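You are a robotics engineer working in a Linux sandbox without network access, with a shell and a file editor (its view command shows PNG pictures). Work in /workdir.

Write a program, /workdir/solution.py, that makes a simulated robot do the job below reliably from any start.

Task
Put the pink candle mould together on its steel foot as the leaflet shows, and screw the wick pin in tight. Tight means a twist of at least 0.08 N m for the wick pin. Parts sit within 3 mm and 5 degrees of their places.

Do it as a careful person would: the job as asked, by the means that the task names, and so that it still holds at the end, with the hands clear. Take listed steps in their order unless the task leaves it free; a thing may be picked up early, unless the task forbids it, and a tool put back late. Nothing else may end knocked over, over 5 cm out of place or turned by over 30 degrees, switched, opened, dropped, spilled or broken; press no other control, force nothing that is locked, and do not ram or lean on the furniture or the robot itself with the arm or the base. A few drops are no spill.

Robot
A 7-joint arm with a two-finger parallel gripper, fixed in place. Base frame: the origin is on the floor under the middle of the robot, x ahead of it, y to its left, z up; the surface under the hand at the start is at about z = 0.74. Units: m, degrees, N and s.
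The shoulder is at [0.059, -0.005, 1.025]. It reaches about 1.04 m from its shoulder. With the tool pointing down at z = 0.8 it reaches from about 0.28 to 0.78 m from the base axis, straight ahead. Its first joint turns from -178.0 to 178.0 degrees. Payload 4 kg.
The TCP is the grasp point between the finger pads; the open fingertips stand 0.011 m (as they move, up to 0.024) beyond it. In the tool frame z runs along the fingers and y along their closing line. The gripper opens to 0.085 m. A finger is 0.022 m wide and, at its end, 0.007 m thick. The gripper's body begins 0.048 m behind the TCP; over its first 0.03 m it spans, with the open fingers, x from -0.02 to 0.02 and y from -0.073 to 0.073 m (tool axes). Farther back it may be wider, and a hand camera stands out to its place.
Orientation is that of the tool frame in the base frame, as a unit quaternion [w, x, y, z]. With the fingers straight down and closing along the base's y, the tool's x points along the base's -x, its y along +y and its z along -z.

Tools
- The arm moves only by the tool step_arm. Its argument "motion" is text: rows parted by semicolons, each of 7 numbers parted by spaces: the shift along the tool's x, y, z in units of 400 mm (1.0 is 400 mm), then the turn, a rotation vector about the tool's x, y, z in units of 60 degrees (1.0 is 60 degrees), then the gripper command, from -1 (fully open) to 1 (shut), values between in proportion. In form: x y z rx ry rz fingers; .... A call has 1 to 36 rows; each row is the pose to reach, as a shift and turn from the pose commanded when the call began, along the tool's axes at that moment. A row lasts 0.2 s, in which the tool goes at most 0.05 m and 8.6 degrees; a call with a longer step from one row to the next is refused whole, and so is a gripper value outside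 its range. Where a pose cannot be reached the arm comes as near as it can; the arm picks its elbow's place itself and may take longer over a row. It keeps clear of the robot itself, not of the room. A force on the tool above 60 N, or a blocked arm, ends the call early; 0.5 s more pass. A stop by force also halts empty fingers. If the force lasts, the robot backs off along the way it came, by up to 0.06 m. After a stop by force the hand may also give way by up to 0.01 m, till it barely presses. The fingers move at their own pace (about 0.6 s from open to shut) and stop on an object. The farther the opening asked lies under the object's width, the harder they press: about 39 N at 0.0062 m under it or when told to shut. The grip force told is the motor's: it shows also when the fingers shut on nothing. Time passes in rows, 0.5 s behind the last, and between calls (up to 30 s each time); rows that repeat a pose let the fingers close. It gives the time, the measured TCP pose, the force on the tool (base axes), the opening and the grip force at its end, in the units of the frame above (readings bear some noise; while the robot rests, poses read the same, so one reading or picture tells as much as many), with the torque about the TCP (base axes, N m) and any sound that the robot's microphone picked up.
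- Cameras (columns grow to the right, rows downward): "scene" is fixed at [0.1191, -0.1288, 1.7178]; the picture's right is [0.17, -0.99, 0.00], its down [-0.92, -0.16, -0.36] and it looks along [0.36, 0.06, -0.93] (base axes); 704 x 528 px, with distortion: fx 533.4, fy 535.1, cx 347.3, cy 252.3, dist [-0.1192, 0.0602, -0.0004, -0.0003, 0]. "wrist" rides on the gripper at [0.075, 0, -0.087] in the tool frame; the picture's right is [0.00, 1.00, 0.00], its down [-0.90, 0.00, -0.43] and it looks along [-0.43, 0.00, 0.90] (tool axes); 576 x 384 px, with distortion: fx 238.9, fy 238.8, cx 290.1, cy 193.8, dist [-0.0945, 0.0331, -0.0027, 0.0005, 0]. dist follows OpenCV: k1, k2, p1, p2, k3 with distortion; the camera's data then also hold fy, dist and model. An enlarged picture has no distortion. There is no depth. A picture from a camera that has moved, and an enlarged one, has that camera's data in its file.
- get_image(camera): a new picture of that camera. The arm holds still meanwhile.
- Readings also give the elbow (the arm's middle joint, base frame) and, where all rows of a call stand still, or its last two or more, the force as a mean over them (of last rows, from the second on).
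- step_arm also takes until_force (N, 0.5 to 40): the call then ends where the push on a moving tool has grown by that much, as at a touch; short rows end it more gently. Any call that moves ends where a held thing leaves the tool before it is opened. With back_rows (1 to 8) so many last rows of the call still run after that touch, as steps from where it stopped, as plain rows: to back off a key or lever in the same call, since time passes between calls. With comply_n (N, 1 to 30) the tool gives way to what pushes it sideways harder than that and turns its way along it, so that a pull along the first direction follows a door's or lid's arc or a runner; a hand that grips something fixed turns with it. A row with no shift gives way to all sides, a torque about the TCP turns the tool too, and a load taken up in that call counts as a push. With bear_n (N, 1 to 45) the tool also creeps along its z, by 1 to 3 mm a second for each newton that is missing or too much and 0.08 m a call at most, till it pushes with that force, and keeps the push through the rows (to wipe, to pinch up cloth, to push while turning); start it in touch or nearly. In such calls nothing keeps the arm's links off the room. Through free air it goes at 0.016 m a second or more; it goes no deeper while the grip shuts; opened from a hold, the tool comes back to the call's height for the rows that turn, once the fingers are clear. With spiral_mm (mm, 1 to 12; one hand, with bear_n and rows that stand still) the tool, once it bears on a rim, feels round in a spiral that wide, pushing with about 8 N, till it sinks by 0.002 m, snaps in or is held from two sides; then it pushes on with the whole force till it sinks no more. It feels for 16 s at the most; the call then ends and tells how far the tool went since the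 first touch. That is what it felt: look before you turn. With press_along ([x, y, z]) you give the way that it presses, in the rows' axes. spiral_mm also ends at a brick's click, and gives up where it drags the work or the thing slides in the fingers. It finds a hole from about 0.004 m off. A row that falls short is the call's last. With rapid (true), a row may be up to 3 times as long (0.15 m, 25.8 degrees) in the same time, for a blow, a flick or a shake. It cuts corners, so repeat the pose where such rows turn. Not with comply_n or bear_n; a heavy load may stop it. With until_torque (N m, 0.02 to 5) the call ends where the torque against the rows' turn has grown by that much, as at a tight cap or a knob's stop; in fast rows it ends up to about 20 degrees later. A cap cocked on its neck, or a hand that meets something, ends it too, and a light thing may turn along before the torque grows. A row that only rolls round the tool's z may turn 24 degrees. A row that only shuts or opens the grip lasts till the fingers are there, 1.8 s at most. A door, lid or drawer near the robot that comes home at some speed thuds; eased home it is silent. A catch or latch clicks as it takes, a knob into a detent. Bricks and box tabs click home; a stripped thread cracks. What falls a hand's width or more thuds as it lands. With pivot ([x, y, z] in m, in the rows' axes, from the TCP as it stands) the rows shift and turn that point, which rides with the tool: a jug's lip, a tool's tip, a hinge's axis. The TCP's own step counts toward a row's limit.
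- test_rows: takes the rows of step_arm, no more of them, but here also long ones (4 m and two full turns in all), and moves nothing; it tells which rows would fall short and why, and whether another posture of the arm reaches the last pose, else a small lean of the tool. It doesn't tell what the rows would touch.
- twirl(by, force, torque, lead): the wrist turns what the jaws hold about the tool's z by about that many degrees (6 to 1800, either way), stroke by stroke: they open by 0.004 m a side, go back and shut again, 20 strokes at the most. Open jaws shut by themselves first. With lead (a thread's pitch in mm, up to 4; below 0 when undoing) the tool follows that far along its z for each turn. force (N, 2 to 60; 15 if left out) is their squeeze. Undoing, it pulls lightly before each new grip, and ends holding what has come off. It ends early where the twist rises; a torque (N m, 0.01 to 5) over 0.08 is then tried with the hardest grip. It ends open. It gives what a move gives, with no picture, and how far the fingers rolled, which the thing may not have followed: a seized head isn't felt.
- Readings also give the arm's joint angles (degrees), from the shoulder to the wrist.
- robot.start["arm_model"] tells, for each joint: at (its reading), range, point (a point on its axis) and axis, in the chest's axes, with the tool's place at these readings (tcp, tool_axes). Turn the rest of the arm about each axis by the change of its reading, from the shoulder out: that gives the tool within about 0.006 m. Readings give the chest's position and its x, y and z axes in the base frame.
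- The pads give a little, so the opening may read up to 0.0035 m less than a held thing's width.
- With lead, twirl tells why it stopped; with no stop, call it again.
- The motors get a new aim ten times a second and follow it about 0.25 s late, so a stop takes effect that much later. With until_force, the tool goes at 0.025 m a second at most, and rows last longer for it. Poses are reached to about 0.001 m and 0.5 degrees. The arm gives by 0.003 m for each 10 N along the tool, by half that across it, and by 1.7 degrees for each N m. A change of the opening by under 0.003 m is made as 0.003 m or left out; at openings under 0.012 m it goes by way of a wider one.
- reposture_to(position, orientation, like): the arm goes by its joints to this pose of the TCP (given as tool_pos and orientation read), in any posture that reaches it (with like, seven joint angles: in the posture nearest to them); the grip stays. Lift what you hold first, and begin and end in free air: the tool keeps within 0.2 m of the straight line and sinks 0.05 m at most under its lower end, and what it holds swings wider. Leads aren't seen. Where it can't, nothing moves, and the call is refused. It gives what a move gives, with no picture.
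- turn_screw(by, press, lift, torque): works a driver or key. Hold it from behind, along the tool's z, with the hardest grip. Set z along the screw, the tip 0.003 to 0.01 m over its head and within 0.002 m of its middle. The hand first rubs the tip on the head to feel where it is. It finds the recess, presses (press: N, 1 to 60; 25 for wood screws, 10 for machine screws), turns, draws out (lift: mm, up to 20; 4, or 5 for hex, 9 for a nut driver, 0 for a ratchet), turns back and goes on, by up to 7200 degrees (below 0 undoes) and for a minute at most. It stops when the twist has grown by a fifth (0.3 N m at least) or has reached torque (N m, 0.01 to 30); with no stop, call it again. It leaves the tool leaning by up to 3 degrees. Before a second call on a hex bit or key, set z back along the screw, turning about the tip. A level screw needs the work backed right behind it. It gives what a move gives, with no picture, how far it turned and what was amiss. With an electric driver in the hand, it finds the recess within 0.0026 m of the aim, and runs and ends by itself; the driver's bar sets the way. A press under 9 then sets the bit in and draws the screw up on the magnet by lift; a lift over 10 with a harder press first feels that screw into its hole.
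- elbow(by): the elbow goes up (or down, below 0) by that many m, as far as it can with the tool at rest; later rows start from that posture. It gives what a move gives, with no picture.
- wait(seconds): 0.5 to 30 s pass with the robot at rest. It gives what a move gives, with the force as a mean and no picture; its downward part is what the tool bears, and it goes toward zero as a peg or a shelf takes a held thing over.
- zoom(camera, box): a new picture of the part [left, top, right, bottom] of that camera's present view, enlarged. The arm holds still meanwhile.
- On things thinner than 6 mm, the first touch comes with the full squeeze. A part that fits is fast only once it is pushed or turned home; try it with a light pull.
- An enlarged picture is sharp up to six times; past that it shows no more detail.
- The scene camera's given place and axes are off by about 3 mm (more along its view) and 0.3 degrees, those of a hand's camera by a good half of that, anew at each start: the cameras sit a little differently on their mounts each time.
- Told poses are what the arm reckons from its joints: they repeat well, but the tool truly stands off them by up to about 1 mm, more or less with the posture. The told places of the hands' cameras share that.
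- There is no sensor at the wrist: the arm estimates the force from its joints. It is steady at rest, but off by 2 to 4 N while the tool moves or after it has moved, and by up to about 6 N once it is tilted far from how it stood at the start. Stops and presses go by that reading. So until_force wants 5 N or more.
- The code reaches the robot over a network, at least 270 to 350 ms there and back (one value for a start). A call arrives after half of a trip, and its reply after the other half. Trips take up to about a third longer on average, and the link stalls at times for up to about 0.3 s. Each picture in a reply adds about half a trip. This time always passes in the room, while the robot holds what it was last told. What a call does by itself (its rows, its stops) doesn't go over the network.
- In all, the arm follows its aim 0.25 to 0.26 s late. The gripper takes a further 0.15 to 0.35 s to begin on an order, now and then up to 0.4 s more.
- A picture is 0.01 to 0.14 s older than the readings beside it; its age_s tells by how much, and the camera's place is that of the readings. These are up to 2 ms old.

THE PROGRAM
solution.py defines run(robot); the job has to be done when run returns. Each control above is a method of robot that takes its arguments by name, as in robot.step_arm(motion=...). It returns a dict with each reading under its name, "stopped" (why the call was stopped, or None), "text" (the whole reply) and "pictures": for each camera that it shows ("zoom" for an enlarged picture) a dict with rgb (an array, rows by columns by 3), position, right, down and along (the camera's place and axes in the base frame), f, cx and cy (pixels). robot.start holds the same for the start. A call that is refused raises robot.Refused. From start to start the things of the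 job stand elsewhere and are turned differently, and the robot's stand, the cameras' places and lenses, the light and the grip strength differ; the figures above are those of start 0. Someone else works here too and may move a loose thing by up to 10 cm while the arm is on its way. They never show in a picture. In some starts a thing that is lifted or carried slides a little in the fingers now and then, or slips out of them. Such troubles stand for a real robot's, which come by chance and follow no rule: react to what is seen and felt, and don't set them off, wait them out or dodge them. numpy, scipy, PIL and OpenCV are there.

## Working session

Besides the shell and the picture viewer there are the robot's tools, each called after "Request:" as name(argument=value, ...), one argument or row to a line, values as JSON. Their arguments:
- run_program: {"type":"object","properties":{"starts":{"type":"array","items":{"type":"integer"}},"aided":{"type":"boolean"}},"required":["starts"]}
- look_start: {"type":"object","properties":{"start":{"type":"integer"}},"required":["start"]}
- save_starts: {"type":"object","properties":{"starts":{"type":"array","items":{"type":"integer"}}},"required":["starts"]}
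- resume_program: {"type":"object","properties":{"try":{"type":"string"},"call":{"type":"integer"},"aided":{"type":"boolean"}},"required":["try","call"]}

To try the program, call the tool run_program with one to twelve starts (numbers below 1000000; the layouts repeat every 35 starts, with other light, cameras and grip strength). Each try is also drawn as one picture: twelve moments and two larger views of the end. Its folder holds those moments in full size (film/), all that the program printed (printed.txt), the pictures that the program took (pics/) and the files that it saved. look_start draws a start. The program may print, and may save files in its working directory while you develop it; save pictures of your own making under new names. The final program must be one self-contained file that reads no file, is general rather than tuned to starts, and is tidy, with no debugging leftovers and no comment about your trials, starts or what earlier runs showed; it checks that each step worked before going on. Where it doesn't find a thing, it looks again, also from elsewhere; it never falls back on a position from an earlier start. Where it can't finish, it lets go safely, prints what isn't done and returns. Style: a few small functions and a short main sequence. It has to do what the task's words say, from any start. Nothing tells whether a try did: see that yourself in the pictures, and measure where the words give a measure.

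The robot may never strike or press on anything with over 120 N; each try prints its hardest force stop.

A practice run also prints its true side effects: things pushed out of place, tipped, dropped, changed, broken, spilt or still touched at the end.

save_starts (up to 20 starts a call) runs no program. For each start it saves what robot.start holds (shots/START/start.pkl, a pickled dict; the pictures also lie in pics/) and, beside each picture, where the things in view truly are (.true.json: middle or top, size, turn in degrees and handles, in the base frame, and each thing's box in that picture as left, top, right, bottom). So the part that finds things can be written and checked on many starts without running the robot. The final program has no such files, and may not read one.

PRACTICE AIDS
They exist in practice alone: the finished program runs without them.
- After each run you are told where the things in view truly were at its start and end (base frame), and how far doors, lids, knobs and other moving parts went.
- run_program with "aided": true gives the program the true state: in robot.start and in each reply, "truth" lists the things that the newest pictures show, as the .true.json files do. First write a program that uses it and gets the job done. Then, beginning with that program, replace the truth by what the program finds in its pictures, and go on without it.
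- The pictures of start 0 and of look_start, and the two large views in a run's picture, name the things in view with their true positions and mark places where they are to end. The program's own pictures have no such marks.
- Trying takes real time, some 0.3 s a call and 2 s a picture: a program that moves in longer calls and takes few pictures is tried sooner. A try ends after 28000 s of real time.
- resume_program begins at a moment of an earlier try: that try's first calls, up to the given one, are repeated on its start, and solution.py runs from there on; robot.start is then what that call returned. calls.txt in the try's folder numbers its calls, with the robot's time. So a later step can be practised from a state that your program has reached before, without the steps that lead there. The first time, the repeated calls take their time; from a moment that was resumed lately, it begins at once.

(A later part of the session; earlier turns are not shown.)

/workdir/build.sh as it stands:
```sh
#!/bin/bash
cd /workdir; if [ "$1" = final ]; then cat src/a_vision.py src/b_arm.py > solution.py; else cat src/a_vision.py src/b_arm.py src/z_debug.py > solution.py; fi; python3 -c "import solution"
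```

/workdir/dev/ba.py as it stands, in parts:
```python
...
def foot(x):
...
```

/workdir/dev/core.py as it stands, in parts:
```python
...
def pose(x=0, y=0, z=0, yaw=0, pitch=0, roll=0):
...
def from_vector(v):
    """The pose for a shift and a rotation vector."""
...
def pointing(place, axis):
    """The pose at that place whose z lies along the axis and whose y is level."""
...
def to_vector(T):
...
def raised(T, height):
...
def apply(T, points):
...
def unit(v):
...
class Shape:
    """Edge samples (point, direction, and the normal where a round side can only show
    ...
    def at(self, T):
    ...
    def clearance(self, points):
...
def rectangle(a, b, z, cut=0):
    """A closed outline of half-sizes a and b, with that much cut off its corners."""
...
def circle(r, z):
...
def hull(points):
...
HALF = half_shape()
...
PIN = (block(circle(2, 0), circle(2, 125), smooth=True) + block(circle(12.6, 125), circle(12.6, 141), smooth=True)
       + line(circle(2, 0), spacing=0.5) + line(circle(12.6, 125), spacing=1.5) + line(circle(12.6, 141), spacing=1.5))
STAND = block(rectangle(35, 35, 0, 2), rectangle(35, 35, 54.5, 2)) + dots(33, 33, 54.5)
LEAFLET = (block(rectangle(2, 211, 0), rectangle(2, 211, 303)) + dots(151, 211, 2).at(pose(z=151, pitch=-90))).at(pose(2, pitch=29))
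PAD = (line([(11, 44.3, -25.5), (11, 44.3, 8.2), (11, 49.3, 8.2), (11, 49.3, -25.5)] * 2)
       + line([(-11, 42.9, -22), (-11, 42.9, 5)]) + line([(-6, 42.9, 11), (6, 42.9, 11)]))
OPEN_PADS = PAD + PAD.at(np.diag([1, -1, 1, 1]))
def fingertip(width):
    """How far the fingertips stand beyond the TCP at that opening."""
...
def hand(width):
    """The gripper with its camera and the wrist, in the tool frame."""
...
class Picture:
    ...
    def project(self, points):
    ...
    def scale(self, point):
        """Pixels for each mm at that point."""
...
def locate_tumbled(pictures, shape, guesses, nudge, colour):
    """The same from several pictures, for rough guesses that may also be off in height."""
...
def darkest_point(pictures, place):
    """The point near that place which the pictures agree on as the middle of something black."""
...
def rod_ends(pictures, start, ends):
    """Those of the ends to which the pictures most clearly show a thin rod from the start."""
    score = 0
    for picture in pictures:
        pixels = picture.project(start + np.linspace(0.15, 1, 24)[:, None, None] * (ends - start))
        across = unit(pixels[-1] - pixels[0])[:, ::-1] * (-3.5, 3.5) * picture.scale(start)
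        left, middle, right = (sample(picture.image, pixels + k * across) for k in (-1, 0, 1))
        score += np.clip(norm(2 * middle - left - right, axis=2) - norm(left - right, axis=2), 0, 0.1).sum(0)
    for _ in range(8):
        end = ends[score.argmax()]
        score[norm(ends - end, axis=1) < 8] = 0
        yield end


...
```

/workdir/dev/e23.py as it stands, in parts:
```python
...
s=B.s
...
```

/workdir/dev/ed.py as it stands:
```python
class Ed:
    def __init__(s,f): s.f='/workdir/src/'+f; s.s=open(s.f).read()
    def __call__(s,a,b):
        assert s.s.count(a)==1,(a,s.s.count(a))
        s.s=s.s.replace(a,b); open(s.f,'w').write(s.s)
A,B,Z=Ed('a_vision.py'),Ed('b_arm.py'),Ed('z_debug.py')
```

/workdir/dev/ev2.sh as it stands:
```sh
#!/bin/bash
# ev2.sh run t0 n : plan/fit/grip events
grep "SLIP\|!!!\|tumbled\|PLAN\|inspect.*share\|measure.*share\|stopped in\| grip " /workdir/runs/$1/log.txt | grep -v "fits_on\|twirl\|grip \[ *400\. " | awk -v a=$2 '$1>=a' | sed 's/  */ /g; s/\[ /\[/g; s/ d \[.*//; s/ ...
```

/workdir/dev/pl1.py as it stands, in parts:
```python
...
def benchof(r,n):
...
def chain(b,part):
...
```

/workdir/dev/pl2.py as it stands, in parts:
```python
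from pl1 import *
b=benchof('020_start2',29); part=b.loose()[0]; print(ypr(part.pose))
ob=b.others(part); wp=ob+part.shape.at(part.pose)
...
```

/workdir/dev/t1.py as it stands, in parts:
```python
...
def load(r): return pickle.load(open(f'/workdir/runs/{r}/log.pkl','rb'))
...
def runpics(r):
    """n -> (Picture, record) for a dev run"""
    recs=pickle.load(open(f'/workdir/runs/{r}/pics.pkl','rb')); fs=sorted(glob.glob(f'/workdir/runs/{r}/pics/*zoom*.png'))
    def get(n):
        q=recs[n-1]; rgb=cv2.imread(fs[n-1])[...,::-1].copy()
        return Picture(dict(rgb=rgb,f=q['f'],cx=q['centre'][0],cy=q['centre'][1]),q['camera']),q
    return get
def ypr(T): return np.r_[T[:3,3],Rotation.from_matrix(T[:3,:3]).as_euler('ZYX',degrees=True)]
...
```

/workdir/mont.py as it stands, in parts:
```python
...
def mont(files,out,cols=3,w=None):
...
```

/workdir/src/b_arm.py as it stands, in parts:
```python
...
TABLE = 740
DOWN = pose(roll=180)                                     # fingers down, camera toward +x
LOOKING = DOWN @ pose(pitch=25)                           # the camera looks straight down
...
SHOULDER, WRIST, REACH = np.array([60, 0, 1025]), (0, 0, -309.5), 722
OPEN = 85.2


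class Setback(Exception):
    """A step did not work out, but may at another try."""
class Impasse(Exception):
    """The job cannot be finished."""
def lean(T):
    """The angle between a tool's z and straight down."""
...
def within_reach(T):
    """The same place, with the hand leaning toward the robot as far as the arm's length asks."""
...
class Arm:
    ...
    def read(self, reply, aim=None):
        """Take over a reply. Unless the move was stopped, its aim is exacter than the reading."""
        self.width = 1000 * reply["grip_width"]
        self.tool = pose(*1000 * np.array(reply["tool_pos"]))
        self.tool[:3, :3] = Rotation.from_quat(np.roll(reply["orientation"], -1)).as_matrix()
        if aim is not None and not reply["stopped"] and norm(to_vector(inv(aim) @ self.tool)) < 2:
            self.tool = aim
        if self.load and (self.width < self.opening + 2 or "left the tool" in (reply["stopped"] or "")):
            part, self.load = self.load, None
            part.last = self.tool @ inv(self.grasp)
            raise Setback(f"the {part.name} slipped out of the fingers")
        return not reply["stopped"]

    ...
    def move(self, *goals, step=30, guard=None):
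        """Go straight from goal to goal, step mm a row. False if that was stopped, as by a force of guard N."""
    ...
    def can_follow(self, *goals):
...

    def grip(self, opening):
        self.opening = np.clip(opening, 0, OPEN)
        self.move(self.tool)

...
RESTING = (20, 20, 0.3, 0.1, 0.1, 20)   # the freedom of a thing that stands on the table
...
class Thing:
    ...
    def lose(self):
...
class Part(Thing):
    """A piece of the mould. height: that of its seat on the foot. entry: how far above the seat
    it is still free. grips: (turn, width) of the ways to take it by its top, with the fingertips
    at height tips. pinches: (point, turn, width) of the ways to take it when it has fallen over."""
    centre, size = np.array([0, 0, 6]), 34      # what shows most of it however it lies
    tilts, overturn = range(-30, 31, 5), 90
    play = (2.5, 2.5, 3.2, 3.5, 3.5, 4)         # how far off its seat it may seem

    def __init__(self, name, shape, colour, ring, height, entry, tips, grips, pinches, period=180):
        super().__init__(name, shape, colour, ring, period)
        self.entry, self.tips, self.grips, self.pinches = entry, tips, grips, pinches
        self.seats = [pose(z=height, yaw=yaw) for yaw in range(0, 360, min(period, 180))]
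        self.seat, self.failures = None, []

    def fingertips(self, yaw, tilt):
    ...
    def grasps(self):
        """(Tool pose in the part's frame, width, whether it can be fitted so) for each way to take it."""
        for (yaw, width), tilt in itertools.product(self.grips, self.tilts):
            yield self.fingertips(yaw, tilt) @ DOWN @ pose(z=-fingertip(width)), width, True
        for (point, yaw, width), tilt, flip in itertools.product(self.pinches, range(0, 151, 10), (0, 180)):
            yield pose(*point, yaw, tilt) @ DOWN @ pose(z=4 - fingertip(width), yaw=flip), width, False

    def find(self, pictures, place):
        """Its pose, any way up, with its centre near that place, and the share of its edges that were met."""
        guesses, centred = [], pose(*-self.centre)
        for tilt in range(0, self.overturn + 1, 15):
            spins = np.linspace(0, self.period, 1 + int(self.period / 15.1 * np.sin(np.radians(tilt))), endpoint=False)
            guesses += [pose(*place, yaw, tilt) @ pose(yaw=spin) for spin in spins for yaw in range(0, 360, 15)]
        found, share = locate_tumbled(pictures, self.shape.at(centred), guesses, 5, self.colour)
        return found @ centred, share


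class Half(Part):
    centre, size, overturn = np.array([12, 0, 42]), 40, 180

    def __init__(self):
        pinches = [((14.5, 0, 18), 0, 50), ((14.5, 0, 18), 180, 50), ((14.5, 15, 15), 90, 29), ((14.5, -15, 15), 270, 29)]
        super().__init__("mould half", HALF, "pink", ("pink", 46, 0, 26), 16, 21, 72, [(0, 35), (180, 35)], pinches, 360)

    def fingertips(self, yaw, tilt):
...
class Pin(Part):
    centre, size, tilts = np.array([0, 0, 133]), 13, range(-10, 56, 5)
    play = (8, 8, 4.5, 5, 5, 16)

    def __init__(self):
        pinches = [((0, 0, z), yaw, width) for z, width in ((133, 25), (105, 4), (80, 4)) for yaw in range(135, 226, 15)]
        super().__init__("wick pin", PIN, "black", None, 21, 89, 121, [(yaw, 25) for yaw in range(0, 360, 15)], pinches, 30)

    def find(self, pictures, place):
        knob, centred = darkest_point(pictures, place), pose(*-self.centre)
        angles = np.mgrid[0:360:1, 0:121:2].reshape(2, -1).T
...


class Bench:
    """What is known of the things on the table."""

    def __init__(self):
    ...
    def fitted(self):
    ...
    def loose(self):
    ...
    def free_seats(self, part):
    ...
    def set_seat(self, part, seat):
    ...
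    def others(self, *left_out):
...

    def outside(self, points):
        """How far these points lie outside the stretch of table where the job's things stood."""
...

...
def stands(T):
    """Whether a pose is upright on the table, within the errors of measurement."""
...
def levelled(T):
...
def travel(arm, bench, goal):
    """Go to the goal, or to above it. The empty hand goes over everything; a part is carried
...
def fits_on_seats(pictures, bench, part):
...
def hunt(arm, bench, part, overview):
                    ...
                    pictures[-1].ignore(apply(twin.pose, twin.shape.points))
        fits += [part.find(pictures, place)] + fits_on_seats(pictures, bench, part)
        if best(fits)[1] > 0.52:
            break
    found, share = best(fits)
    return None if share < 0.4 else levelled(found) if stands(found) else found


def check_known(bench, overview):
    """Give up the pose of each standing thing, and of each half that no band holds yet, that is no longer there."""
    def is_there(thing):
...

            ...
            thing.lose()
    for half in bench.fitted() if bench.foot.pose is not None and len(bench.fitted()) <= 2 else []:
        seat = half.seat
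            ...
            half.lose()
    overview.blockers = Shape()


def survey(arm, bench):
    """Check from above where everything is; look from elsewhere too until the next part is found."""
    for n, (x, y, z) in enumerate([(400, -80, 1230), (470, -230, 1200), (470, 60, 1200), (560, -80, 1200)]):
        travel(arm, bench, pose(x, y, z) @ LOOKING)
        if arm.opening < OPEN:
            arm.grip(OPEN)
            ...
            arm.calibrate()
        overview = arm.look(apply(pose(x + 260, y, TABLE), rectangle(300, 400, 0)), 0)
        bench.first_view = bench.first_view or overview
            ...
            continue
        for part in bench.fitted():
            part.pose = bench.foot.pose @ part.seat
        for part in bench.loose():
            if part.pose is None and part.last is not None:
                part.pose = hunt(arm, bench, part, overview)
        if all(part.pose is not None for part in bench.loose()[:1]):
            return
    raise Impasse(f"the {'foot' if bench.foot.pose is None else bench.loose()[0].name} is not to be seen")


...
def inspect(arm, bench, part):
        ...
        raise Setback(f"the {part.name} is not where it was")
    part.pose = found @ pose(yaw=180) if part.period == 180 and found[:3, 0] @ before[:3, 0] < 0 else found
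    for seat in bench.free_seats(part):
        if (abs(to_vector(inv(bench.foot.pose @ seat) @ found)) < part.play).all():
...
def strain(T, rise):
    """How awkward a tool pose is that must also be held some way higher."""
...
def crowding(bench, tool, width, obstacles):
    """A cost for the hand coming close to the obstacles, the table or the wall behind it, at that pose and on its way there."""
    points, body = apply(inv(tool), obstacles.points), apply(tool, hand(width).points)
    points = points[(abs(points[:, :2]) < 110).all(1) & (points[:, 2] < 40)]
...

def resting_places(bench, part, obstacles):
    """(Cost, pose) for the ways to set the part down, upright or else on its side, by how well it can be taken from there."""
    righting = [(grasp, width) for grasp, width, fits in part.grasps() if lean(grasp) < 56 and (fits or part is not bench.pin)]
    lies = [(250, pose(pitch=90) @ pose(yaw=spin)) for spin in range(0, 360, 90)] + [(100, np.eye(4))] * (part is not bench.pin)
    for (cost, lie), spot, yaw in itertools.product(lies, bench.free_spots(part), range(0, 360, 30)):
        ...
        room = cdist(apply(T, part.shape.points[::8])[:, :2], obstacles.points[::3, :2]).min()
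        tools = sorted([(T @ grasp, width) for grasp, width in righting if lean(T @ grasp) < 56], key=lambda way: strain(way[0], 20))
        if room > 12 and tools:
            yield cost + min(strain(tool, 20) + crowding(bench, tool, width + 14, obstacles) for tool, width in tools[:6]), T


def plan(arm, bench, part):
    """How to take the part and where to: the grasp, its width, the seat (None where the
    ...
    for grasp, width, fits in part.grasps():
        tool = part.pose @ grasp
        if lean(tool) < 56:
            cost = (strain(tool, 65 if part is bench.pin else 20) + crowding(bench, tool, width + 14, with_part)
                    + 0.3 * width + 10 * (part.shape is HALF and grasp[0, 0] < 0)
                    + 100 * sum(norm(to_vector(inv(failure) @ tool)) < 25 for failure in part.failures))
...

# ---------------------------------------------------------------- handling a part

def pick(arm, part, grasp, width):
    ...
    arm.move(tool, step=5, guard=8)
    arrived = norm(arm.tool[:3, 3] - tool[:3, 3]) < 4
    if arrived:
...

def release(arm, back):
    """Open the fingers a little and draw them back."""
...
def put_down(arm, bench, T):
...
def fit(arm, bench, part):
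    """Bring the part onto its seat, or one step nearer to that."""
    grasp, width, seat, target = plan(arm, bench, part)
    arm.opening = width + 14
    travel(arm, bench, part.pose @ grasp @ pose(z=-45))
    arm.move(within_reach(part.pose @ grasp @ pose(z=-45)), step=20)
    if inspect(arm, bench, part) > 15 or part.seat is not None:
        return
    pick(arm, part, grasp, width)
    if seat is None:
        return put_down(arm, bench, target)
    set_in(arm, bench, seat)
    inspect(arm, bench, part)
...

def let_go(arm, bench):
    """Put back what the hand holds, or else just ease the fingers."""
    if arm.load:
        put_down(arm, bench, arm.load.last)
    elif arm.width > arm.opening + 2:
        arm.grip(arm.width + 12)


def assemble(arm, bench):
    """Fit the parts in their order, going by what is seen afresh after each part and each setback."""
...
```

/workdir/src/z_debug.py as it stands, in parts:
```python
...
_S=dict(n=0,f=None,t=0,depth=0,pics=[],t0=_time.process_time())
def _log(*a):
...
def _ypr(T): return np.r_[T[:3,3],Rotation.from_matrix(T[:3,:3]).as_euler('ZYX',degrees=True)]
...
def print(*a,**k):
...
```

```bash
cd /workdir/dev; cat > e24.py <<'EOF'
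from ed import *
def between(a,b,E=B): s=E.s; i=s.index(a); return s[i:s.index(b,i)]
B(between('''    def find(self, pictures, place):
        knob''','class Bench'),'''    def find(self, pictures, place):
        knob, centred = darkest_point(pictures, place), pose(*-self.centre)
        tips = knob - Rotation.from_euler("ZY", np.mgrid[0:360:1, 0:181:2].reshape(2, -1).T, degrees=True).apply(self.centre)
        tips = tips[tips[:, 2] > TABLE - 5]
        guesses = [pointing(knob, knob - tip) for tip in (tips[0], tips[-1], *rod_ends(pictures, knob, tips))]
        found, share = locate_tumbled(pictures, PIN.at(centred), guesses, 2, self.colour)
        return found @ centred, share

    def settled(self, T):
        tip, knob = apply(T, [(0, 0, 0), self.centre])
        for end, resting in (tip, 2), (knob, 12.4 + 4.4 * min(0, T[2, 2])):
            if abs(end[2] - TABLE - resting) < 9:
                end[2] = TABLE + resting
        return pointing(knob, knob - tip) @ pose(*-self.centre)


''')
B('''        return found @ centred, share


class Half''','''        return found @ centred, share

    def settled(self, T):
        """A measured pose, made to rest on the table where it nearly does."""
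        return levelled(T) if stands(T) else T


class Half''')
A('''        pixels = picture.project(start + np.linspace(0.15, 1, 24)[:, None, None] * (ends - start))
        across = unit(pixels[-1] - pixels[0])[:, ::-1] * (-3.5, 3.5) * picture.scale(start)
''','''        pixels = picture.project(start + np.linspace(0.15, 1, 24)[:, None, None] * (ends - start))
        across = unit(pixels[-1] - pixels[0])[:, ::-1] * (-3.5, 3.5) * picture.scale(start)
''')
B('''for z, width in ((133, 25), (105, 4), (80, 4)) for yaw in range(135, 226, 15)]''','''for z, width in ((133, 25), (104, 4), (85, 4)) for yaw in range(0, 360, 20)]''')
B('''[(yaw, 25) for yaw in range(0, 360, 15)], pinches''','''[(yaw, 25) for yaw in range(0, 360, 20)], pinches''')
B('''DOWN @ pose(z=4 - fingertip(width), yaw=flip)''','''DOWN @ pose(z=self.bite - fingertip(width), yaw=flip)''')
B('''    tilts, overturn = range(-30, 31, 5), 90
''','''    tilts, overturn = range(-30, 31, 5), 90     # how far a grip may lean; how far it may turn over till it looks the same
    bite = 4                                    # how far a pinch reaches past its point
''')
B('''    centre, size, tilts = np.array([0, 0, 133]), 13, range(-10, 56, 5)
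''','''    centre, size, tilts, bite = np.array([0, 0, 133]), 13, range(-10, 56, 5), 7
''')
B('''        fits += [part.find(pictures, place)] + fits_on_seats(pictures, bench, part)
''','''        found, share = part.find(pictures, place)
        fits += [(found, share * (bench.headroom(apply(found, part.shape.points)) > -9))] + fits_on_seats(pictures, bench, part)
''')
B('''    return None if share < 0.4 else levelled(found) if stands(found) else found
''','''    return None if share < 0.4 else part.settled(found)
''')
B('''    def outside(self, points):''','''    def headroom(self, points):
        """How far these points keep clear of the table and the leaflet."""
        leaflet = np.inf if self.leaflet.pose is None else LEAFLET.clearance(apply(inv(self.leaflet.pose), points))
        return min(points[:, 2].min() - TABLE, leaflet)

    def outside(self, points):''')
A('''.at(pose(2, pitch=29))
''','''.at(pose(2, pitch=29))
LEAFLET += hull([(x, y, z) for x, z in ((3, -30), (3, 0), (148, 262), (230, -30)) for y in (-211, 211)])
''')
B(between('''    points, body = apply(inv(tool), obst''','def resting_places'),'''    points = apply(inv(tool), obstacles.points)
    points = points[(abs(points[:, :2]) < 110).all(1) & (points[:, 2] < 40)]
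    gap = hand(width).clearance(np.vstack([points + (0, 0, back) for back in (0, 20, 45)] + [(0, 0, 999)]))
    behind = apply(tool, WRIST)[0] - bench.foot.pose[0, 3] - 160
    return 3 * max(0, 6 - gap) + 150 * max(0, 1 - min(gap, bench.headroom(apply(tool, hand(width).points)))) + 3 * max(0, behind)


''')
B('lies = [(250, pose','lies = [(350, pose')
B(between('def plan(','# ---------------------------------------------------------------- handling'),'''def destinations(bench, part, grasp, width, fits, rests):
    """(Cost, seat or None, pose) for the best few places to bring the part to with that grasp."""
    seats = [(strain(bench.foot.pose @ seat @ grasp, part.entry), seat, bench.foot.pose @ seat) for seat in bench.free_seats(part) if fits]
    spots = []
    for cost, T in rests:
        if lean(T @ grasp) < 56:
            drop = max(0, TABLE + 3 - apply(T @ grasp, hand(width).points)[:, 2].min())
            spots.append((cost + 4 * drop + strain(T @ grasp, 20), None, raised(T, drop)))
    return cheapest(seats)[:3] + cheapest(spots)[:3]


def cheapest(options):
    return sorted(options, key=lambda option: option[0])


def plan(arm, bench, part):
    """How to take the part and where to: the grasp, its width, the seat (None where the
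    part has to be set down better first), and the pose in which it is to be let go."""
    obstacles, options = bench.others(part), []
    rests, with_part = list(resting_places(bench, part, obstacles)), obstacles + part.shape.at(part.pose)
    for grasp, width, fits in part.grasps():
        tool = part.pose @ grasp
        if lean(tool) < 56:
            cost = (strain(tool, 65 if part is bench.pin else 20) + crowding(bench, tool, width + 14, with_part)
                    + 0.3 * width + 10 * (part.shape is HALF and grasp[0, 0] < 0)
                    + 100 * sum(norm(to_vector(inv(earlier) @ tool)) < 25 for earlier in part.tried))
            options += [(cost + extra + crowding(bench, T @ grasp, width + 8, obstacles), grasp, width, seat, T)
                        for extra, seat, T in destinations(bench, part, grasp, width, fits, rests)]
    for _, grasp, width, seat, T in cheapest(options)[:200]:
        if arm.can_follow(within_reach(part.pose @ grasp @ pose(z=-45)), part.pose @ grasp, T @ grasp):
            return grasp, width, seat, T
    part.lose()
    raise Setback(f"there is no way to take the {part.name}")


''')
B('''        tools = sorted([(T @ grasp, width) for grasp, width in righting if lean(T @ grasp) < 56], key=lambda way: strain(way[0], 20))
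        if room > 12 and tools:
            yield cost + min(strain(tool, 20) + crowding(bench, tool, width + 14, obstacles) for tool, width in tools[:6]), T
''','''        ways = cheapest((strain(T @ grasp, 20), T @ grasp, width) for grasp, width in righting if lean(T @ grasp) < 56)
        if room > 12 and ways:
            yield cost + min(extra + crowding(bench, tool, width + 14, obstacles) for extra, tool, width in ways[:6]), T
''')
B('self.seat, self.failures = None, []','self.seat, self.tried = None, []')
B(between('''    arrived = norm(''','def release'),'''    if norm(arm.tool[:3, 3] - tool[:3, 3]) < 4:
        arm.grip(width - 10)
    if not -3 < arm.width - width < 2.5:
        part.tried.append(tool)
        arm.grip(width + 14)
        raise Setback(f"the fingers missed the {part.name}")
    arm.load, arm.grasp = part, grasp


''')
B('''    tool = part.pose @ grasp
    arm.move(within_reach(tool @ pose(z=-45)))
''','''    tool = part.pose @ grasp
    part.lose()
    arm.move(within_reach(tool @ pose(z=-45)))
''')
B('''    grasp, width, seat, target = plan(arm, bench, part)
''','''    travel(arm, bench, HOME)
    arm.unwind()
    grasp, width, seat, target = plan(arm, bench, part)
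''')
B('''    arm.move(within_reach(part.pose @ grasp @ pose(z=-45)), step=20)
''','''    if not arm.move(within_reach(part.pose @ grasp @ pose(z=-45)), step=5, guard=10):
        part.tried.append(part.pose @ grasp)
        part.lose()
        raise Setback(f"something is in the way to the {part.name}")
''')
B('''    if seat is None:
        return put_down''','''    if seat is None:
        part.tried.append(arm.tool)
        return put_down''')
B('''OPEN = 85.2
''','''HOME = pose(400, -80, 1230) @ LOOKING                     # the whole table is in view from here
HOME_JOINTS = [0, -12, 14, 88, 0, 80, 14]
OPEN = 85.2
''')
B('''        self.width = 1000 * reply["grip_width"]
''','''        self.reply, self.width = reply, 1000 * reply["grip_width"]
''')
B('''    def grip(self, opening):''','''    def unwind(self):
        """At home, bring the joints back to their plain posture if they have drifted from it."""
        if norm(np.subtract(self.reply["joint angles"], HOME_JOINTS)) > 60:
            self.read(self.robot.reposture_to(position=self.reply["tool_pos"], orientation=self.reply["orientation"], like=HOME_JOINTS))

    def grip(self, opening):''')
B('''    for n, (x, y, z) in enumerate([(400, -80, 1230), (470, -230, 1200), (470, 60, 1200), (560, -80, 1200)]):
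        travel(arm, bench, pose(x, y, z) @ LOOKING)
''','''    for n, shift in enumerate([(0, 0, 0), (70, -150, -30), (70, 140, -30), (160, 0, -30)]):
        travel(arm, bench, pose(*shift) @ HOME)
''')
B('apply(pose(x + 260, y, TABLE), rectangle(300, 400, 0))','rectangle(300, 400, TABLE) + (arm.tool[0, 3] + 260, arm.tool[1, 3], 0)')
B(between('def let_go(','def assemble'),'''def let_go(arm, bench):
    """Put back what the hand still holds."""
    if arm.load:
        put_down(arm, bench, arm.load.last)


''')
B(between('''    for half in bench.fitted() if''','''    overview.blockers = Shape()'''),'''    for part in bench.fitted():
        if bench.foot.pose is not None and (len(bench.fitted()) <= 2 or isinstance(part, Funnel)):
            seat = part.seat
            bench.set_seat(part, None)
            if is_there(part):
                bench.set_seat(part, seat)
            else:
                part.lose()
''')
B('''"""Give up the pose of each standing thing, and of each half that no band holds yet, that is no longer there."""''','''"""Give up the pose of what is no longer there, among the standing things and the fitted parts that could be knocked off."""''')
B('''    part.pose = found @ pose(yaw=180) if part.period == 180 and found[:3, 0] @ before[:3, 0] < 0 else found
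''','''    part.pose = found @ pose(yaw=180) if part.period == 180 and found[:3, 0] @ before[:3, 0] < 0 else found
''')
EOF
python3 e24.py; sed -n '/^def inspect/,/^# ---/p' ../src/b_arm.py
```

```text
def inspect(arm, bench, part):
    """Measure the part from close by, and note whether it sits on its seat. Returns its turn since it was last seen."""
    before, shape = part.pose, part.shape.at(part.pose)
    bench.set_seat(part, None)
    on_mould = norm(before[:2, 3] - bench.foot.pose[:2, 3]) < 10
    picture = sight_foot(arm, bench, shape, 2.5) if on_mould else arm.look(shape.points, 14)
    picture.blockers = bench.others(part) + arm.fingers()
    guesses = part.turned(before) if part.shape is FUNNEL and not on_mould else [before]
    freedom = RESTING if stands(before) else (3, 3, 3, 3, 3, 0.01 if part is bench.pin else 3)
    found, share = locate(picture, part.shape, guesses, 3 if on_mould else 10, freedom, part.colour)
    if on_mould:
        found, share = best([(found, share - 0.03)] + fits_on_seats([picture], bench, part))
    if share < SEEN:
        part.lose()
        raise Setback(f"the {part.name} is not where it was")
    part.pose = found @ pose(yaw=180) if part.period == 180 and found[:3, 0] @ before[:3, 0] < 0 else found
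    for seat in bench.free_seats(part):
        if (abs(to_vector(inv(bench.foot.pose @ seat) @ found)) < part.play).all():
            bench.set_seat(part, seat)
    return norm(to_vector(inv(before) @ part.pose)[3:])


# ---------------------------------------------------------------- choosing a grasp
```

```bash
cd /workdir/dev; cat > e25.py <<'EOF'
from ed import *
B('''        return pointing(knob, knob - tip) @ pose(*-self.centre)
''','''        return from_vector(np.r_[knob, np.degrees(np.cross(T[:3, 2], unit(knob - tip)))]) @ pose(*-apply(T, self.centre)) @ T
''')
B('''guesses, 2, self.colour)
        return found @ centred, share''','''guesses, 2, self.colour)
        return pointing(found[:3, 3], found[:3, 2]) @ centred, share''')
B('''    freedom = RESTING if stands(before) else (3, 3, 3, 3, 3, 0.01 if part is bench.pin else 3)
''','''    freedom = (3, 3, 3, 1, 1, 0.01) if part is bench.pin else RESTING if stands(before) else (3, 3, 3, 3, 3, 3)
''')
B('''    part.pose = found @ pose(yaw=180) if part.period == 180 and found[:3, 0] @ before[:3, 0] < 0 else found
''','''    part.pose = part.settled(found @ pose(yaw=180) if part.period == 180 and found[:3, 0] @ before[:3, 0] < 0 else found)
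''')
EOF
python3 e25.py; cd ..; cat src/a_vision.py src/b_arm.py > dev/core.py; cd dev; cat > pin3.py <<'EOF'
from pl1 import *
import core; t1.Picture=Picture
for r,n,place in (('020_start3',61,(690,60,766)),('020_start8',61,(750,-100,766)),('020_start8',153,(750,-100,766)),('020_start13',82,(830,-125,766)),('020_start13',101,(840,-125,766)),('020_start6',129,(685,180,766))):
    g=t1.runpics(r); b=benchof(r,n); b.pin.pose=None; ps=[g(k)[0] for k in range(n,n+3)]
    for p in ps: p.blockers=b.others()
    T,s=b.pin.find(ps,np.array(place,float)); h=b.headroom(apply(T,PIN.points)); print(r,round(s,2),ypr(T),apply(T,b.pin.centre),'head',round(h))
    if h>-9 and s>.4 and n!=153: b.pin.pose=b.pin.settled(T); chain(b,b.pin)
b=benchof('020_start2',29); chain(b,b.loose()[0])
EOF
python3 pin3.py
```

```text
020_start3 0.65 [687.  59. 880.  50.   0. 180.] [687.  59. 747.] head -1
   wick pin [687.  59. 881.  50.   0. 180.] grasp [  2. -13.  74. 100.  50. 180.] 4 lean 50 41 crowd 0 [ 579. -270.  757.   60.   -0.  -90.] 5.9s
   wick pin [ 579. -270.  758.   60.   -0.  -90.] grasp [  3. -17. 146. -80.  45.  -0.] 25 lean 46 45 crowd 0 seat 5.4s
020_start8 0.24 [ 847. -118.  895.  -11.   59.  180.] [734. -96. 827.] head 4
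020_start8 0.22 [695. -46. 837. 105.  25. 180.] [ 710. -100.  717.] head -36
020_start13 0.19 [ 890.  -82.  932. -107.    5.  180.] [893. -72. 799.] head -42
020_start13 0.13 [ 825. -152.  787.  115.   61.    0.] [776. -46. 851.] head 26
020_start6 0.47 [688.  49. 740.  91.  84.   0.] [686. 182. 755.] head -2
   wick pin [688.  49. 742.  91.  85.   0.] grasp [-20.  -0. 144. 180.  55.  -0.] 25 lean 30 55 crowd 0 seat 6.2s
   mould half [709. -26. 773.  -2.  83. 178.] grasp [  2.  -0.  29.   0. -50.  -0.] 50 lean 47 50 crowd 1 [ 546. -348.  739.  -30.    0.    0.] 2.2s
   mould half [ 546. -348.  740.  -30.    0.    0.] grasp [12.  0. 95.  0.  0. -0.] 35 lean 0 0 crowd 0 seat 2.5s
```

```bash
cd /workdir/dev; grep "places" ../runs/020_start8/log.txt | sed -n 1,2p | cut -c1-250; cat > pin4.py <<'EOF'
from pl1 import *
import core,cv2; t1.Picture=Picture
ims=[]
for r,n,place in (('020_start8',61,(750,-100,766)),('020_start8',153,(750,-100,766))):
    g=t1.runpics(r); ps=[g(k)[0] for k in range(n,n+3)]; place=np.array(place,float)
    k=darkest_point(ps,place); print(k)
    for p in ps:
        v=p.hsv[...,2]; b=cv2.GaussianBlur(np.minimum(v,np.quantile(v,.3)),(0,0),5*p.scale(place)); im=cv2.cvtColor(np.clip(b/np.quantile(v,.3)*255,0,255).astype(np.uint8),cv2.COLOR_GRAY2BGR)
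        cv2.circle(im,tuple(p.project(k).astype(int)),8,(0,0,255),2); cv2.circle(im,tuple(p.project(np.array([748,-105,748.])).astype(int)),8,(0,255,0),2); ims.append(im)
t1.mont(ims,'/tmp/m.jpg',3,400)
EOF
python3 pin4.py
```

```text
 165.1    places yellow band [ 673. -283.  766.] [ 713. -324.  766.] [ 753. -328.  766.] [ 791. -330.  766.] [ 659. -134.  827.] [ 659. -134.  872.]
 447.1    places wick pin [ 658. -133.  909.] [ 658. -133.  954.] [ 740. -101.  766.] [774. -53. 766.] [661. 143. 882.]
[742. -96. 825.]
[705. -94. 751.]
```

View /tmp/m.jpg

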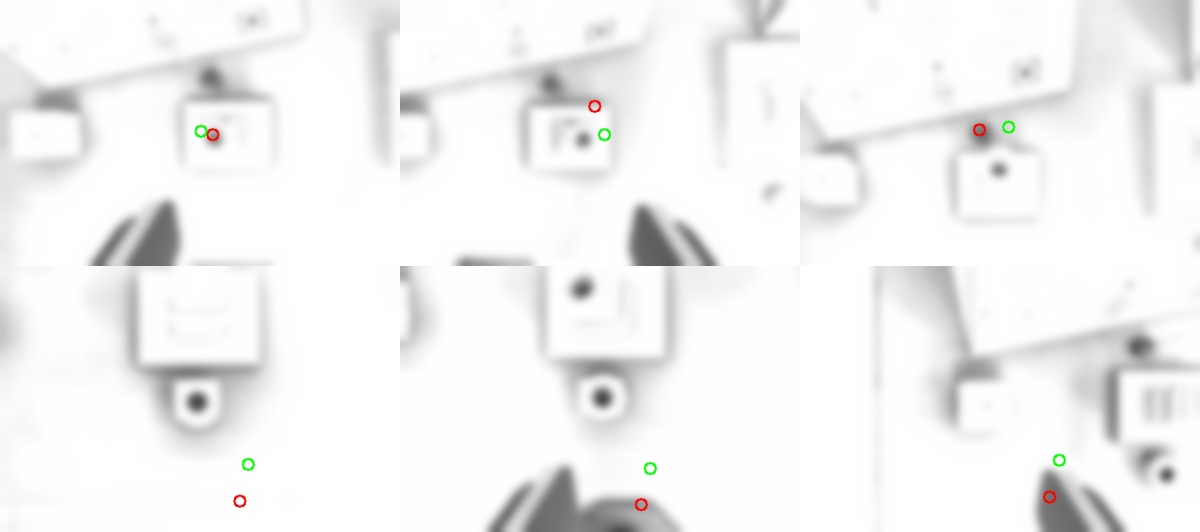

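```bash
cd /workdir/dev; sed -i "s|fs=sorted(glob.glob(f'/workdir/runs/{r}/pics/\*zoom\*.png'))|fs=sorted(glob.glob(f'/workdir/runs/{r}/pics/*zoom*.png'),key=lambda f:int(os.path.basename(f).split('_')[0]))|" t1.py; python3 pin3.py | sed -n 4,9p; grep -n "check_known\|is_there" ../runs/020_start8/log.txt | head -0; grep -B1 -A1 "stopped in" ../runs/020_start8/log.txt | sed 's/  */ /g; s/\[ /\[/g; s/ F \[[^]]*\]//; s/array//' | cut -c1-150 | head -12
```

```text
020_start8 0.64 [ 746. -104.  880.  -87.    0.  180.] [ 746. -103.  747.] head -1
   wick pin [ 746. -104.  881.  -87.    0.  180.] grasp [-13.  -0.  74.  -0.  50. 180.] 4 lean 50 40 crowd 0 [649.  27. 755. 180.  90.   0.] 6.6s
   wick pin [649.  27. 756. 180.  90.   0.] grasp [-17.  -0. 146. 180.  45.  -0.] 25 lean 45 45 crowd 0 seat 6.1s
020_start8 0.59 [ 745. -104.  879.  -92.    0. -180.] [ 745. -104.  746.] head -2
020_start13 0.25 [ 838. -137.  911.   23.    3.  180.] [ 832. -139.  778.] head 2
020_start13 0.26 [ 842. -109.  911.  -19.    2.  180.] [ 838. -108.  778.] head -2
1372.7 locate v171 inspect 1043 black share 0.49 [755.2 -105.9 616. 169.8 4.3 0. ] d [0.1 0.7 1.9 0. -0.1 -0. ]
1374.7 pick [751.6 -105.7 833.3 170. 0.7 0.5] ('OFF', ([-4.2, -0.5, -26.7, 0.5, -1.5, -0.2])) w 39.3 j [156 -82 87 34 88 98 160] stopped in row 1: the
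1376.3 pick [752.4 -106.4 833.2 170. 0.2 0.2] ('OFF', ([-5.1, -1.1, -71.6, 0.2, -1. , -0.2])) w 39.3 j [156 -82 88 32 88 98 161] stopped in row 3: the
1376.3 !!! Trying again: the fingers missed the wick pin.
--
1607.9 pick [743.3 -113.6 807.8 77. -8.1 -0.4] w 38.7 j [148 -84 89 41 80 92 67] 
1610.3 pick [744.5 -110.3 781.8 76.9 -8. -0.3] ('OFF', ([-0.3, 0.2, -18.8, 0.1, -0.2, 0. ])) w 38.7 j [149 -86 90 41 80 90 67] stopped in row 8: the f
1610.3 !!! Trying again: the fingers missed the wick pin.
--
1656.1 locate v205 inspect 1043 black share 0.40 [755.1 -103.5 615.2 -173.9 3.6 0. ] d [0. 0.9 2. 0. -0.2 -0. ]
1658.1 pick [752.8 -103.2 832.9 50.6 2. -4.2] ('OFF', ([0. , 7.8, -26.8, -1.7, 0.4, 0.3])) w 39.3 j [156 -77 105 39 75 90 37] stopped in row 1: the fo
1659.6 pick [753.1 -103.2 833. 50.5 1.9 -4.2] ('OFF', ([0.2, 8. , -71.9, -1.6, 0.6, 0.4])) w 39.3 j [156 -77 105 39 75 90 37] stopped in row 3: the fo
```

```bash
cd /workdir/dev; cat > e26.py <<'EOF'
from ed import *
Z('''    if 'file' not in k: _log('!!!',*a)
''','''    if 'file' not in k: _log('!!!',*a)
    if str(a[0]).startswith('Trying'):
        _S['sb']=_S.get('sb',0)+1
        if _S['sb']>_CAP: raise Impasse('dev cap')
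''')
Z('''    t=_time.process_time(); r=_plan''','''    _S['pl']=_S.get('pl',0)+1
    if _S['pl']>_CAP+12: raise Impasse('dev cap')
    _S['cf']=0; t=_time.process_time(); r=_plan''')
Z('''    if not r: _log('   cannot follow',_ypr(g[1]@DOWN),_ypr(g[2]@DOWN))
''','''    _S['cf']+=not r
    if not r and _S['cf'] in(1,5,20,100): _log('   cannot follow',_S['cf'],_ypr(g[1]@DOWN),_ypr(g[2]@DOWN))
''')
Z('_FAULT=1','_FAULT=1; _CAP=7')
EOF
python3 e26.py; cd ..; ./build.sh
```

```text
(no output)
```

Request:
run_program(
  starts=[3,8,6,2,10,12],
)

```text
start 3: the program ran to its end; ended at 1654 s after 469 calls; force stops 0; side effects: none; picture: runs/021_start3/film.png
truly, at the start (base frame, m): pink mould half middle [0.661, -0.15, 0.786], turned -45.0 degrees; pink mould half middle [0.693, 0.152, 0.786], turned 42.0 degrees; blue mould band middle [0.542, 0.15, 0.746], turned 0.0 degrees; yellow mould band middle [0.457, -0.234, 0.746], turned -9.0 degrees; red mould band middle [0.457, 0.138, 0.746], turned 136.0 degrees; mould funnel middle [0.482, -0.055, 0.754], turned -120.0 degrees; wick pin middle [0.539, 0.245, 0.82], turned 25.0 degrees; pin stand middle [0.538, 0.246, 0.767], turned -65.0 degrees
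truly, at the end (base frame, m): pink mould half middle [0.608, 0.03, 0.802], turned 90.0 degrees; pink mould half middle [0.608, 0.001, 0.802], turned -90.0 degrees; blue mould band middle [0.608, 0.016, 0.792], turned 90.0 degrees; yellow mould band middle [0.608, 0.015, 0.812], turned 90.0 degrees; red mould band middle [0.608, 0.015, 0.832], turned 90.0 degrees; mould funnel middle [0.608, 0.015, 0.854], turned -90.0 degrees; wick pin middle [0.608, 0.015, 0.828], turned 106.0 degrees; steel mould foot middle [0.608, 0.015, 0.757], turned -90.0 degrees; leaflet middle [0.871, 0.01, 0.873], turned -86.0 degrees; pin stand middle [0.538, 0.246, 0.767], turned -65.0 degrees; clear ribboned lid middle [0.665, -0.333, 0.767], turned 8.0 degrees; orange hexagon wax melt middle [0.503, -0.35, 0.751], turned -73.0 degrees
Trying again: the funnel is not where it was.
Trying again: the wick pin slipped out of the fingers.
Trying again: the wick pin does not sit right.
Trying again: the wick pin is not where it was.
The mould is together and the wick pin is tight.

start 8: the program ran to its end; ended at 1075 s after 348 calls; force stops 0; side effects: none; picture: runs/021_start8/film.png
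truly, at the start (base frame, m): pink mould half middle [0.814, -0.298, 0.786], turned 174.0 degrees; pink mould half middle [0.587, -0.255, 0.786], turned -58.0 degrees; blue mould band middle [0.566, 0.002, 0.746], turned -107.0 degrees; yellow mould band middle [0.672, -0.285, 0.746], turned 176.0 degrees; red mould band middle [0.52, -0.165, 0.746], turned -68.0 degrees; mould funnel middle [0.514, -0.378, 0.754], turned 103.0 degrees; wick pin middle [0.661, 0.139, 0.82], turned 1.0 degrees; steel mould foot middle [0.658, -0.135, 0.757], turned -90.0 degrees
truly, at the end (base frame, m): pink mould half middle [0.658, -0.12, 0.802], turned 91.0 degrees; pink mould half middle [0.658, -0.149, 0.802], turned -89.0 degrees; blue mould band middle [0.658, -0.135, 0.792], turned -89.0 degrees; yellow mould band middle [0.658, -0.135, 0.812], turned 91.0 degrees; red mould band middle [0.659, -0.135, 0.832], turned -89.0 degrees; mould funnel middle [0.658, -0.135, 0.854], turned 91.0 degrees; wick pin middle [0.44, -0.003, 0.74], turned -104.0 degrees; leaflet middle [0.851, -0.034, 0.873], turned -83.0 degrees
Trying again: the wick pin slipped out of the fingers.
Stopped: the wick pin is not to be seen. Not done: fitting the wick pin, tightening the wick pin.

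start 6: the program ran to its end; ended at 492 s after 218 calls; force stops 0; side effects: sm pin is still touched; picture: runs/021_start6/film.png
truly, at the start (base frame, m): pink mould half middle [0.52, 0.005, 0.786], turned -6.0 degrees; pink mould half middle [0.719, 0.158, 0.786], turned -155.0 degrees; blue mould band middle [0.461, 0.148, 0.746], turned -24.0 degrees; yellow mould band middle [0.526, -0.231, 0.746], turned -70.0 degrees; red mould band middle [0.724, 0.039, 0.746], turned 6.0 degrees; mould funnel middle [0.719, -0.097, 0.754], turned -133.0 degrees; wick pin middle [0.56, 0.177, 0.82], turned -13.0 degrees; steel mould foot middle [0.608, -0.085, 0.757], turned -90.0 degrees
truly, at the end (base frame, m): pink mould half middle [0.608, -0.099, 0.802], turned -90.0 degrees; pink mould half middle [0.608, -0.07, 0.802], turned 90.0 degrees; blue mould band middle [0.608, -0.084, 0.792], turned -90.0 degrees; yellow mould band middle [0.608, -0.084, 0.812], turned -90.0 degrees; red mould band middle [0.608, -0.084, 0.832], turned -90.0 degrees; mould funnel middle [0.608, -0.084, 0.854], turned -90.0 degrees; wick pin middle [0.597, -0.094, 0.953], turned 167.0 degrees; steel mould foot middle [0.608, -0.085, 0.757], turned -90.0 degrees; leaflet middle [0.882, -0.085, 0.873], turned -90.0 degrees; pin stand middle [0.56, 0.179, 0.767], turned -103.0 degrees; clear ribboned lid middle [0.66, -0.412, 0.767], turned 1.0 degrees
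Trying again: the wick pin slipped out of the fingers.
Trying again: the wick pin does not go onto its seat.
Trying again: row 1 steps farther than a row can; nothing moved.
Trying again: row 1 steps farther than a row can; nothing moved.
Trying again: row 1 steps farther than a row can; nothing moved.
Trying again: row 1 steps farther than a row can; nothing moved.
Trying again: row 1 steps farther than a row can; nothing moved.
Trying again: row 1 steps farther than a row can; nothing moved.
Stopped: dev cap. Not done: fitting the wick pin, tightening the wick pin.

start 2: the program ran to its end; ended at 911 s after 278 calls; force stops 0; side effects: none; picture: runs/021_start2/film.png
truly, at the start (base frame, m): pink mould half middle [0.597, -0.36, 0.786], turned -169.0 degrees; pink mould half middle [0.672, 0.006, 0.786], turned -86.0 degrees; blue mould band middle [0.48, -0.05, 0.746], turned 75.0 degrees; yellow mould band middle [0.684, -0.325, 0.746], turned 134.0 degrees; red mould band middle [0.476, -0.174, 0.746], turned -133.0 degrees; mould funnel middle [0.453, -0.295, 0.754], turned 126.0 degrees; wick pin middle [0.564, 0.056, 0.82], turned -27.0 degrees
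truly, at the end (base frame, m): pink mould half middle [0.608, -0.2, 0.802], turned -90.0 degrees; pink mould half middle [0.608, -0.171, 0.802], turned 90.0 degrees; blue mould band middle [0.608, -0.186, 0.792], turned 90.0 degrees; yellow mould band middle [0.608, -0.186, 0.812], turned 90.0 degrees; red mould band middle [0.608, -0.185, 0.832], turned -90.0 degrees; mould funnel middle [0.608, -0.185, 0.854], turned 90.0 degrees; wick pin middle [0.608, -0.185, 0.828], turned 131.0 degrees; steel mould foot middle [0.608, -0.185, 0.757], turned -90.0 degrees; leaflet middle [0.875, -0.195, 0.873], turned -90.0 degrees; pin stand middle [0.565, 0.058, 0.767], turned -117.0 degrees; clear ribboned lid middle [0.66, -0.512, 0.767], turned 1.0 degrees; orange hexagon wax melt middle [0.503, -0.55, 0.751], turned -73.0 degrees
Trying again: the funnel does not go onto its seat.
Trying again: the wick pin slipped out of the fingers.
Trying again: the wick pin does not sit right.
Trying again: the wick pin is not where it was.
The mould is together and the wick pin is tight.

start 10: the program ran to its end; ended at 1156 s after 363 calls; force stops 0; side effects: none; picture: runs/021_start10/film.png
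truly, at the start (base frame, m): pink mould half middle [0.738, -0.244, 0.786], turned -70.0 degrees; pink mould half middle [0.576, 0.075, 0.786], turned 117.0 degrees; blue mould band middle [0.461, 0.104, 0.746], turned 139.0 degrees; yellow mould band middle [0.609, -0.226, 0.746], turned 76.0 degrees; red mould band middle [0.477, 0.01, 0.746], turned 80.0 degrees; mould funnel middle [0.489, -0.188, 0.754], turned 22.0 degrees; wick pin middle [0.621, 0.17, 0.82], turned 32.0 degrees; pin stand middle [0.62, 0.171, 0.767], turned -58.0 degrees
truly, at the end (base frame, m): pink mould half middle [0.608, -0.021, 0.802], turned 90.0 degrees; pink mould half middle [0.608, -0.049, 0.802], turned -90.0 degrees; blue mould band middle [0.608, -0.036, 0.792], turned -90.0 degrees; yellow mould band middle [0.608, -0.035, 0.812], turned 90.0 degrees; red mould band middle [0.608, -0.035, 0.832], turned 90.0 degrees; mould funnel middle [0.608, -0.035, 0.854], turned 90.0 degrees; wick pin middle [0.662, 0.033, 0.758], turned -160.0 degrees; steel mould foot middle [0.608, -0.035, 0.757], turned -90.0 degrees; pin stand middle [0.62, 0.171, 0.767], turned -58.0 degrees; leaflet middle [0.867, 0.008, 0.873], turned -91.0 degrees; clear ribboned lid middle [0.66, -0.362, 0.767], turned 1.0 degrees
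Trying again: the blue band is not where it was.
Trying again: the wick pin slipped out of the fingers.
Trying again: the fingers missed the wick pin.
Trying again: the fingers missed the wick pin.
Trying again: the fingers missed the wick pin.
Trying again: the fingers missed the wick pin.
Trying again: the fingers missed the wick pin.
Trying again: the fingers missed the wick pin.
Stopped: dev cap. Not done: fitting the wick pin, tightening the wick pin.

start 12: the program ran to its end; ended at 877 s after 269 calls; force stops 0; side effects: none; picture: runs/021_start12/film.png
truly, at the start (base frame, m): pink mould half middle [0.651, 0.098, 0.786], turned -117.0 degrees; pink mould half middle [0.491, 0.187, 0.786], turned 14.0 degrees; blue mould band middle [0.559, 0.242, 0.746], turned -92.0 degrees; yellow mould band middle [0.509, -0.112, 0.746], turned 9.0 degrees; red mould band middle [0.501, 0.038, 0.746], turned -157.0 degrees; mould funnel middle [0.51, -0.219, 0.754], turned -145.0 degrees; wick pin middle [0.69, 0.199, 0.82], turned 15.0 degrees
truly, at the end (base frame, m): pink mould half middle [0.658, -0.05, 0.802], turned -90.0 degrees; pink mould half middle [0.657, -0.021, 0.802], turned 90.0 degrees; blue mould band middle [0.657, -0.036, 0.792], turned -90.0 degrees; yellow mould band middle [0.657, -0.036, 0.812], turned -90.0 degrees; red mould band middle [0.657, -0.035, 0.832], turned 90.0 degrees; mould funnel middle [0.657, -0.035, 0.854], turned -90.0 degrees; wick pin middle [0.658, -0.035, 0.828], turned -104.0 degrees; steel mould foot middle [0.658, -0.035, 0.757], turned -90.0 degrees; leaflet middle [0.875, 0.014, 0.873], turned -84.0 degrees; pin stand middle [0.689, 0.2, 0.767], turned -75.0 degrees; clear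 ribboned lid middle [0.707, -0.381, 0.767], turned 3.0 degrees; orange hexagon wax melt middle [0.553, -0.4, 0.751], turned -73.0 degrees
Trying again: the wick pin slipped out of the fingers.
Trying again: the wick pin does not sit right.
Trying again: the wick pin is not where it was.
The mould is together and the wick pin is tight.
```

```bash
cd /workdir; for s in 6 10; do t=$(grep INJECTED runs/021_start$s/log.txt | head -1 | awk '{print $1}'); echo == $s; dev/ev2.sh 021_start$s $t 400 | grep -v "find share 0.[012]\|grip \[39\|grip \[40" | head -24; done; tail -12 runs/021_start6/log.txt | head -5 | sed 's/  */ /g' | cut -c1-200
```

```text
== 6
 332 SLIP at [587 18 932 6 0 0] travel set_in w 37.199999999999996 INJECTED: left the tool []
 332 !!! the wick pin slipped out of the fingers.
 350  v043 find share 0.41 [484 34 760 -161 86 -18]
 377  v046 find share 0.49 [485 34 752 -158 87 -16]
 402  v049 find share 0.57 [485 35 757 -113 81 30 ]
 418 PLAN wick pin at [591 114 741 -143 85 0 ] grasp [-17 0 145 180 45 0 ] 25 lean 40 45 seat 5.7s
 435 locate v052 inspect share 0.45 [591 115 739 -143 85 0]
 441 grip [477 28 770 37 -40 0] w 25 
 450 locate v053 measure share 0.64 [611 -71 1028 58 32 179]
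 453 locate v054 measure share 0.65 [614 -67 1023 58 35 179]
 467 locate v055 measure share 0.72 [608 -76 947 58 40 179 ]
 474 locate v056 measure share 0.73 [610 -71 949 57 45 177]
 479 !!! the wick pin does not go onto its seat.
 480 !!! row 1 steps farther than a row can; nothing moved.
 482 !!! row 1 steps farther than a row can; nothing moved.
 483 !!! row 1 steps farther than a row can; nothing moved.
 485 !!! row 1 steps farther than a row can; nothing moved.
 487 !!! row 1 steps farther than a row can; nothing moved.
 488 !!! row 1 steps farther than a row can; nothing moved.
 488 !!! Stopped: dev cap Not done: fitting the wick pin tightening the wick pin.
== 10
 454 SLIP at [613 45 983 11 0 0] travel set_in w 36 INJECTED: left the tool []
 454 !!! the wick pin slipped out of the fingers.
 473  v051 find share 0.54 [680 -28 756 69 86 141]
 489 PLAN wick pin at [639 97 763 108 85 -180 ] grasp [-16 0 79 0 70 180 ] 4 lean 15 20 ('table' ([608 -231 753 150  90  0 ])) 6.3s
 507 locate v054 inspect share 0.52 [641 98 765 108 85 -180 ]
 512 pick [664 24 782 108 14 0] ('OFF' ([1  0 -9 0 0 0])) w 17  the force on the tool changed by as much as was asked; the commanded pose no
 513 grip [664 24 782 108 14 0] w 17 
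 513 !!! the fingers missed the wick pin.
 533  v056 find share 0.50 [680 -27 751 163 81 -125]
 554  v059 find share 0.51 [681 -28 756 73 86 145]
 664 PLAN wick pin at [639 97 763 108 85 180 ] grasp [-16 0 79 180 -70 -180 ] 4 lean 15 20 ('table' ([582 -257 753 120  90  0 ])) 7.9s
 684 locate v074 inspect share 0.57 [640 98 758 108 84 179]
 688 pick [664 26 782 -71 -17 0] ('OFF' ([0 0 -12 0 0 0])) w 18  the force on the tool changed by as much as was asked; the commanded pose n
 689 grip [664 26 782 -71 -17 0] w 18 
 689 !!! the fingers missed the wick pin.
 708  v076 find share 0.51 [681 -29 756 166 85 -122]
 733  v079 find share 0.50 [680 -28 757 162 85 -125]
 806  v088 find share 0.31 [662 35 757 -73 85 -73]
 851 PLAN wick pin at [639 96 762 108 85 180 ] grasp [-16 0 79 0 70 180 ] 4 lean 15 20 ('table' ([608 -231 753 150  90  0 ])) 7.2s
 871 locate v094 inspect share 0.56 [640 98 765 108 85 -179]
 875 pick [665 24 782 108 14 0] ('OFF' ([0 0 -9 0 0 0])) w 18  the force on the tool changed by as much as was asked; the commanded pose now
 877 grip [665 24 782 108 14 0] w 18 
 877 !!! the fingers missed the wick pin.
 897  v096 find share 0.50 [680 -27 752 159 81 -129]
 483.5 travel [606.4 -72.4 982.7 58.3 44.9 -3.2] ('OFF', array([ 51.5, 108.7, -88.2, -7.4, -65.2, -20. ])) w 25.1 F [-1.6, -1.6, -0.1] j [175 -60 138 46 66 118 41] 
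 483.5 !!! Trying again: row 1 steps farther than a row can; nothing moved.
 485.3 travel [604.7 -73.4 994.3 58.6 44.3 -3.4] ('OFF', array([ 53.9, 108.2, -99.3, -7.6, -64.5, -20.5])) w 25.1 F [-2.4, -1.1, 0.6] j [175 -59 137 46 66 118 41] 
 485.3 !!! Trying again: row 1 steps farther than a row can; nothing moved.
 487.0 travel [ 602.9 -75.3 1006.4 58.1 44. -4.1] ('OFF', array([ 64.3, 102.3, -106.9, -8. , -64.8, -20.5])) w 25.1 F [-1.8, -1.3, 0.7] j [175 -58 139 46 64 118 42] 
```

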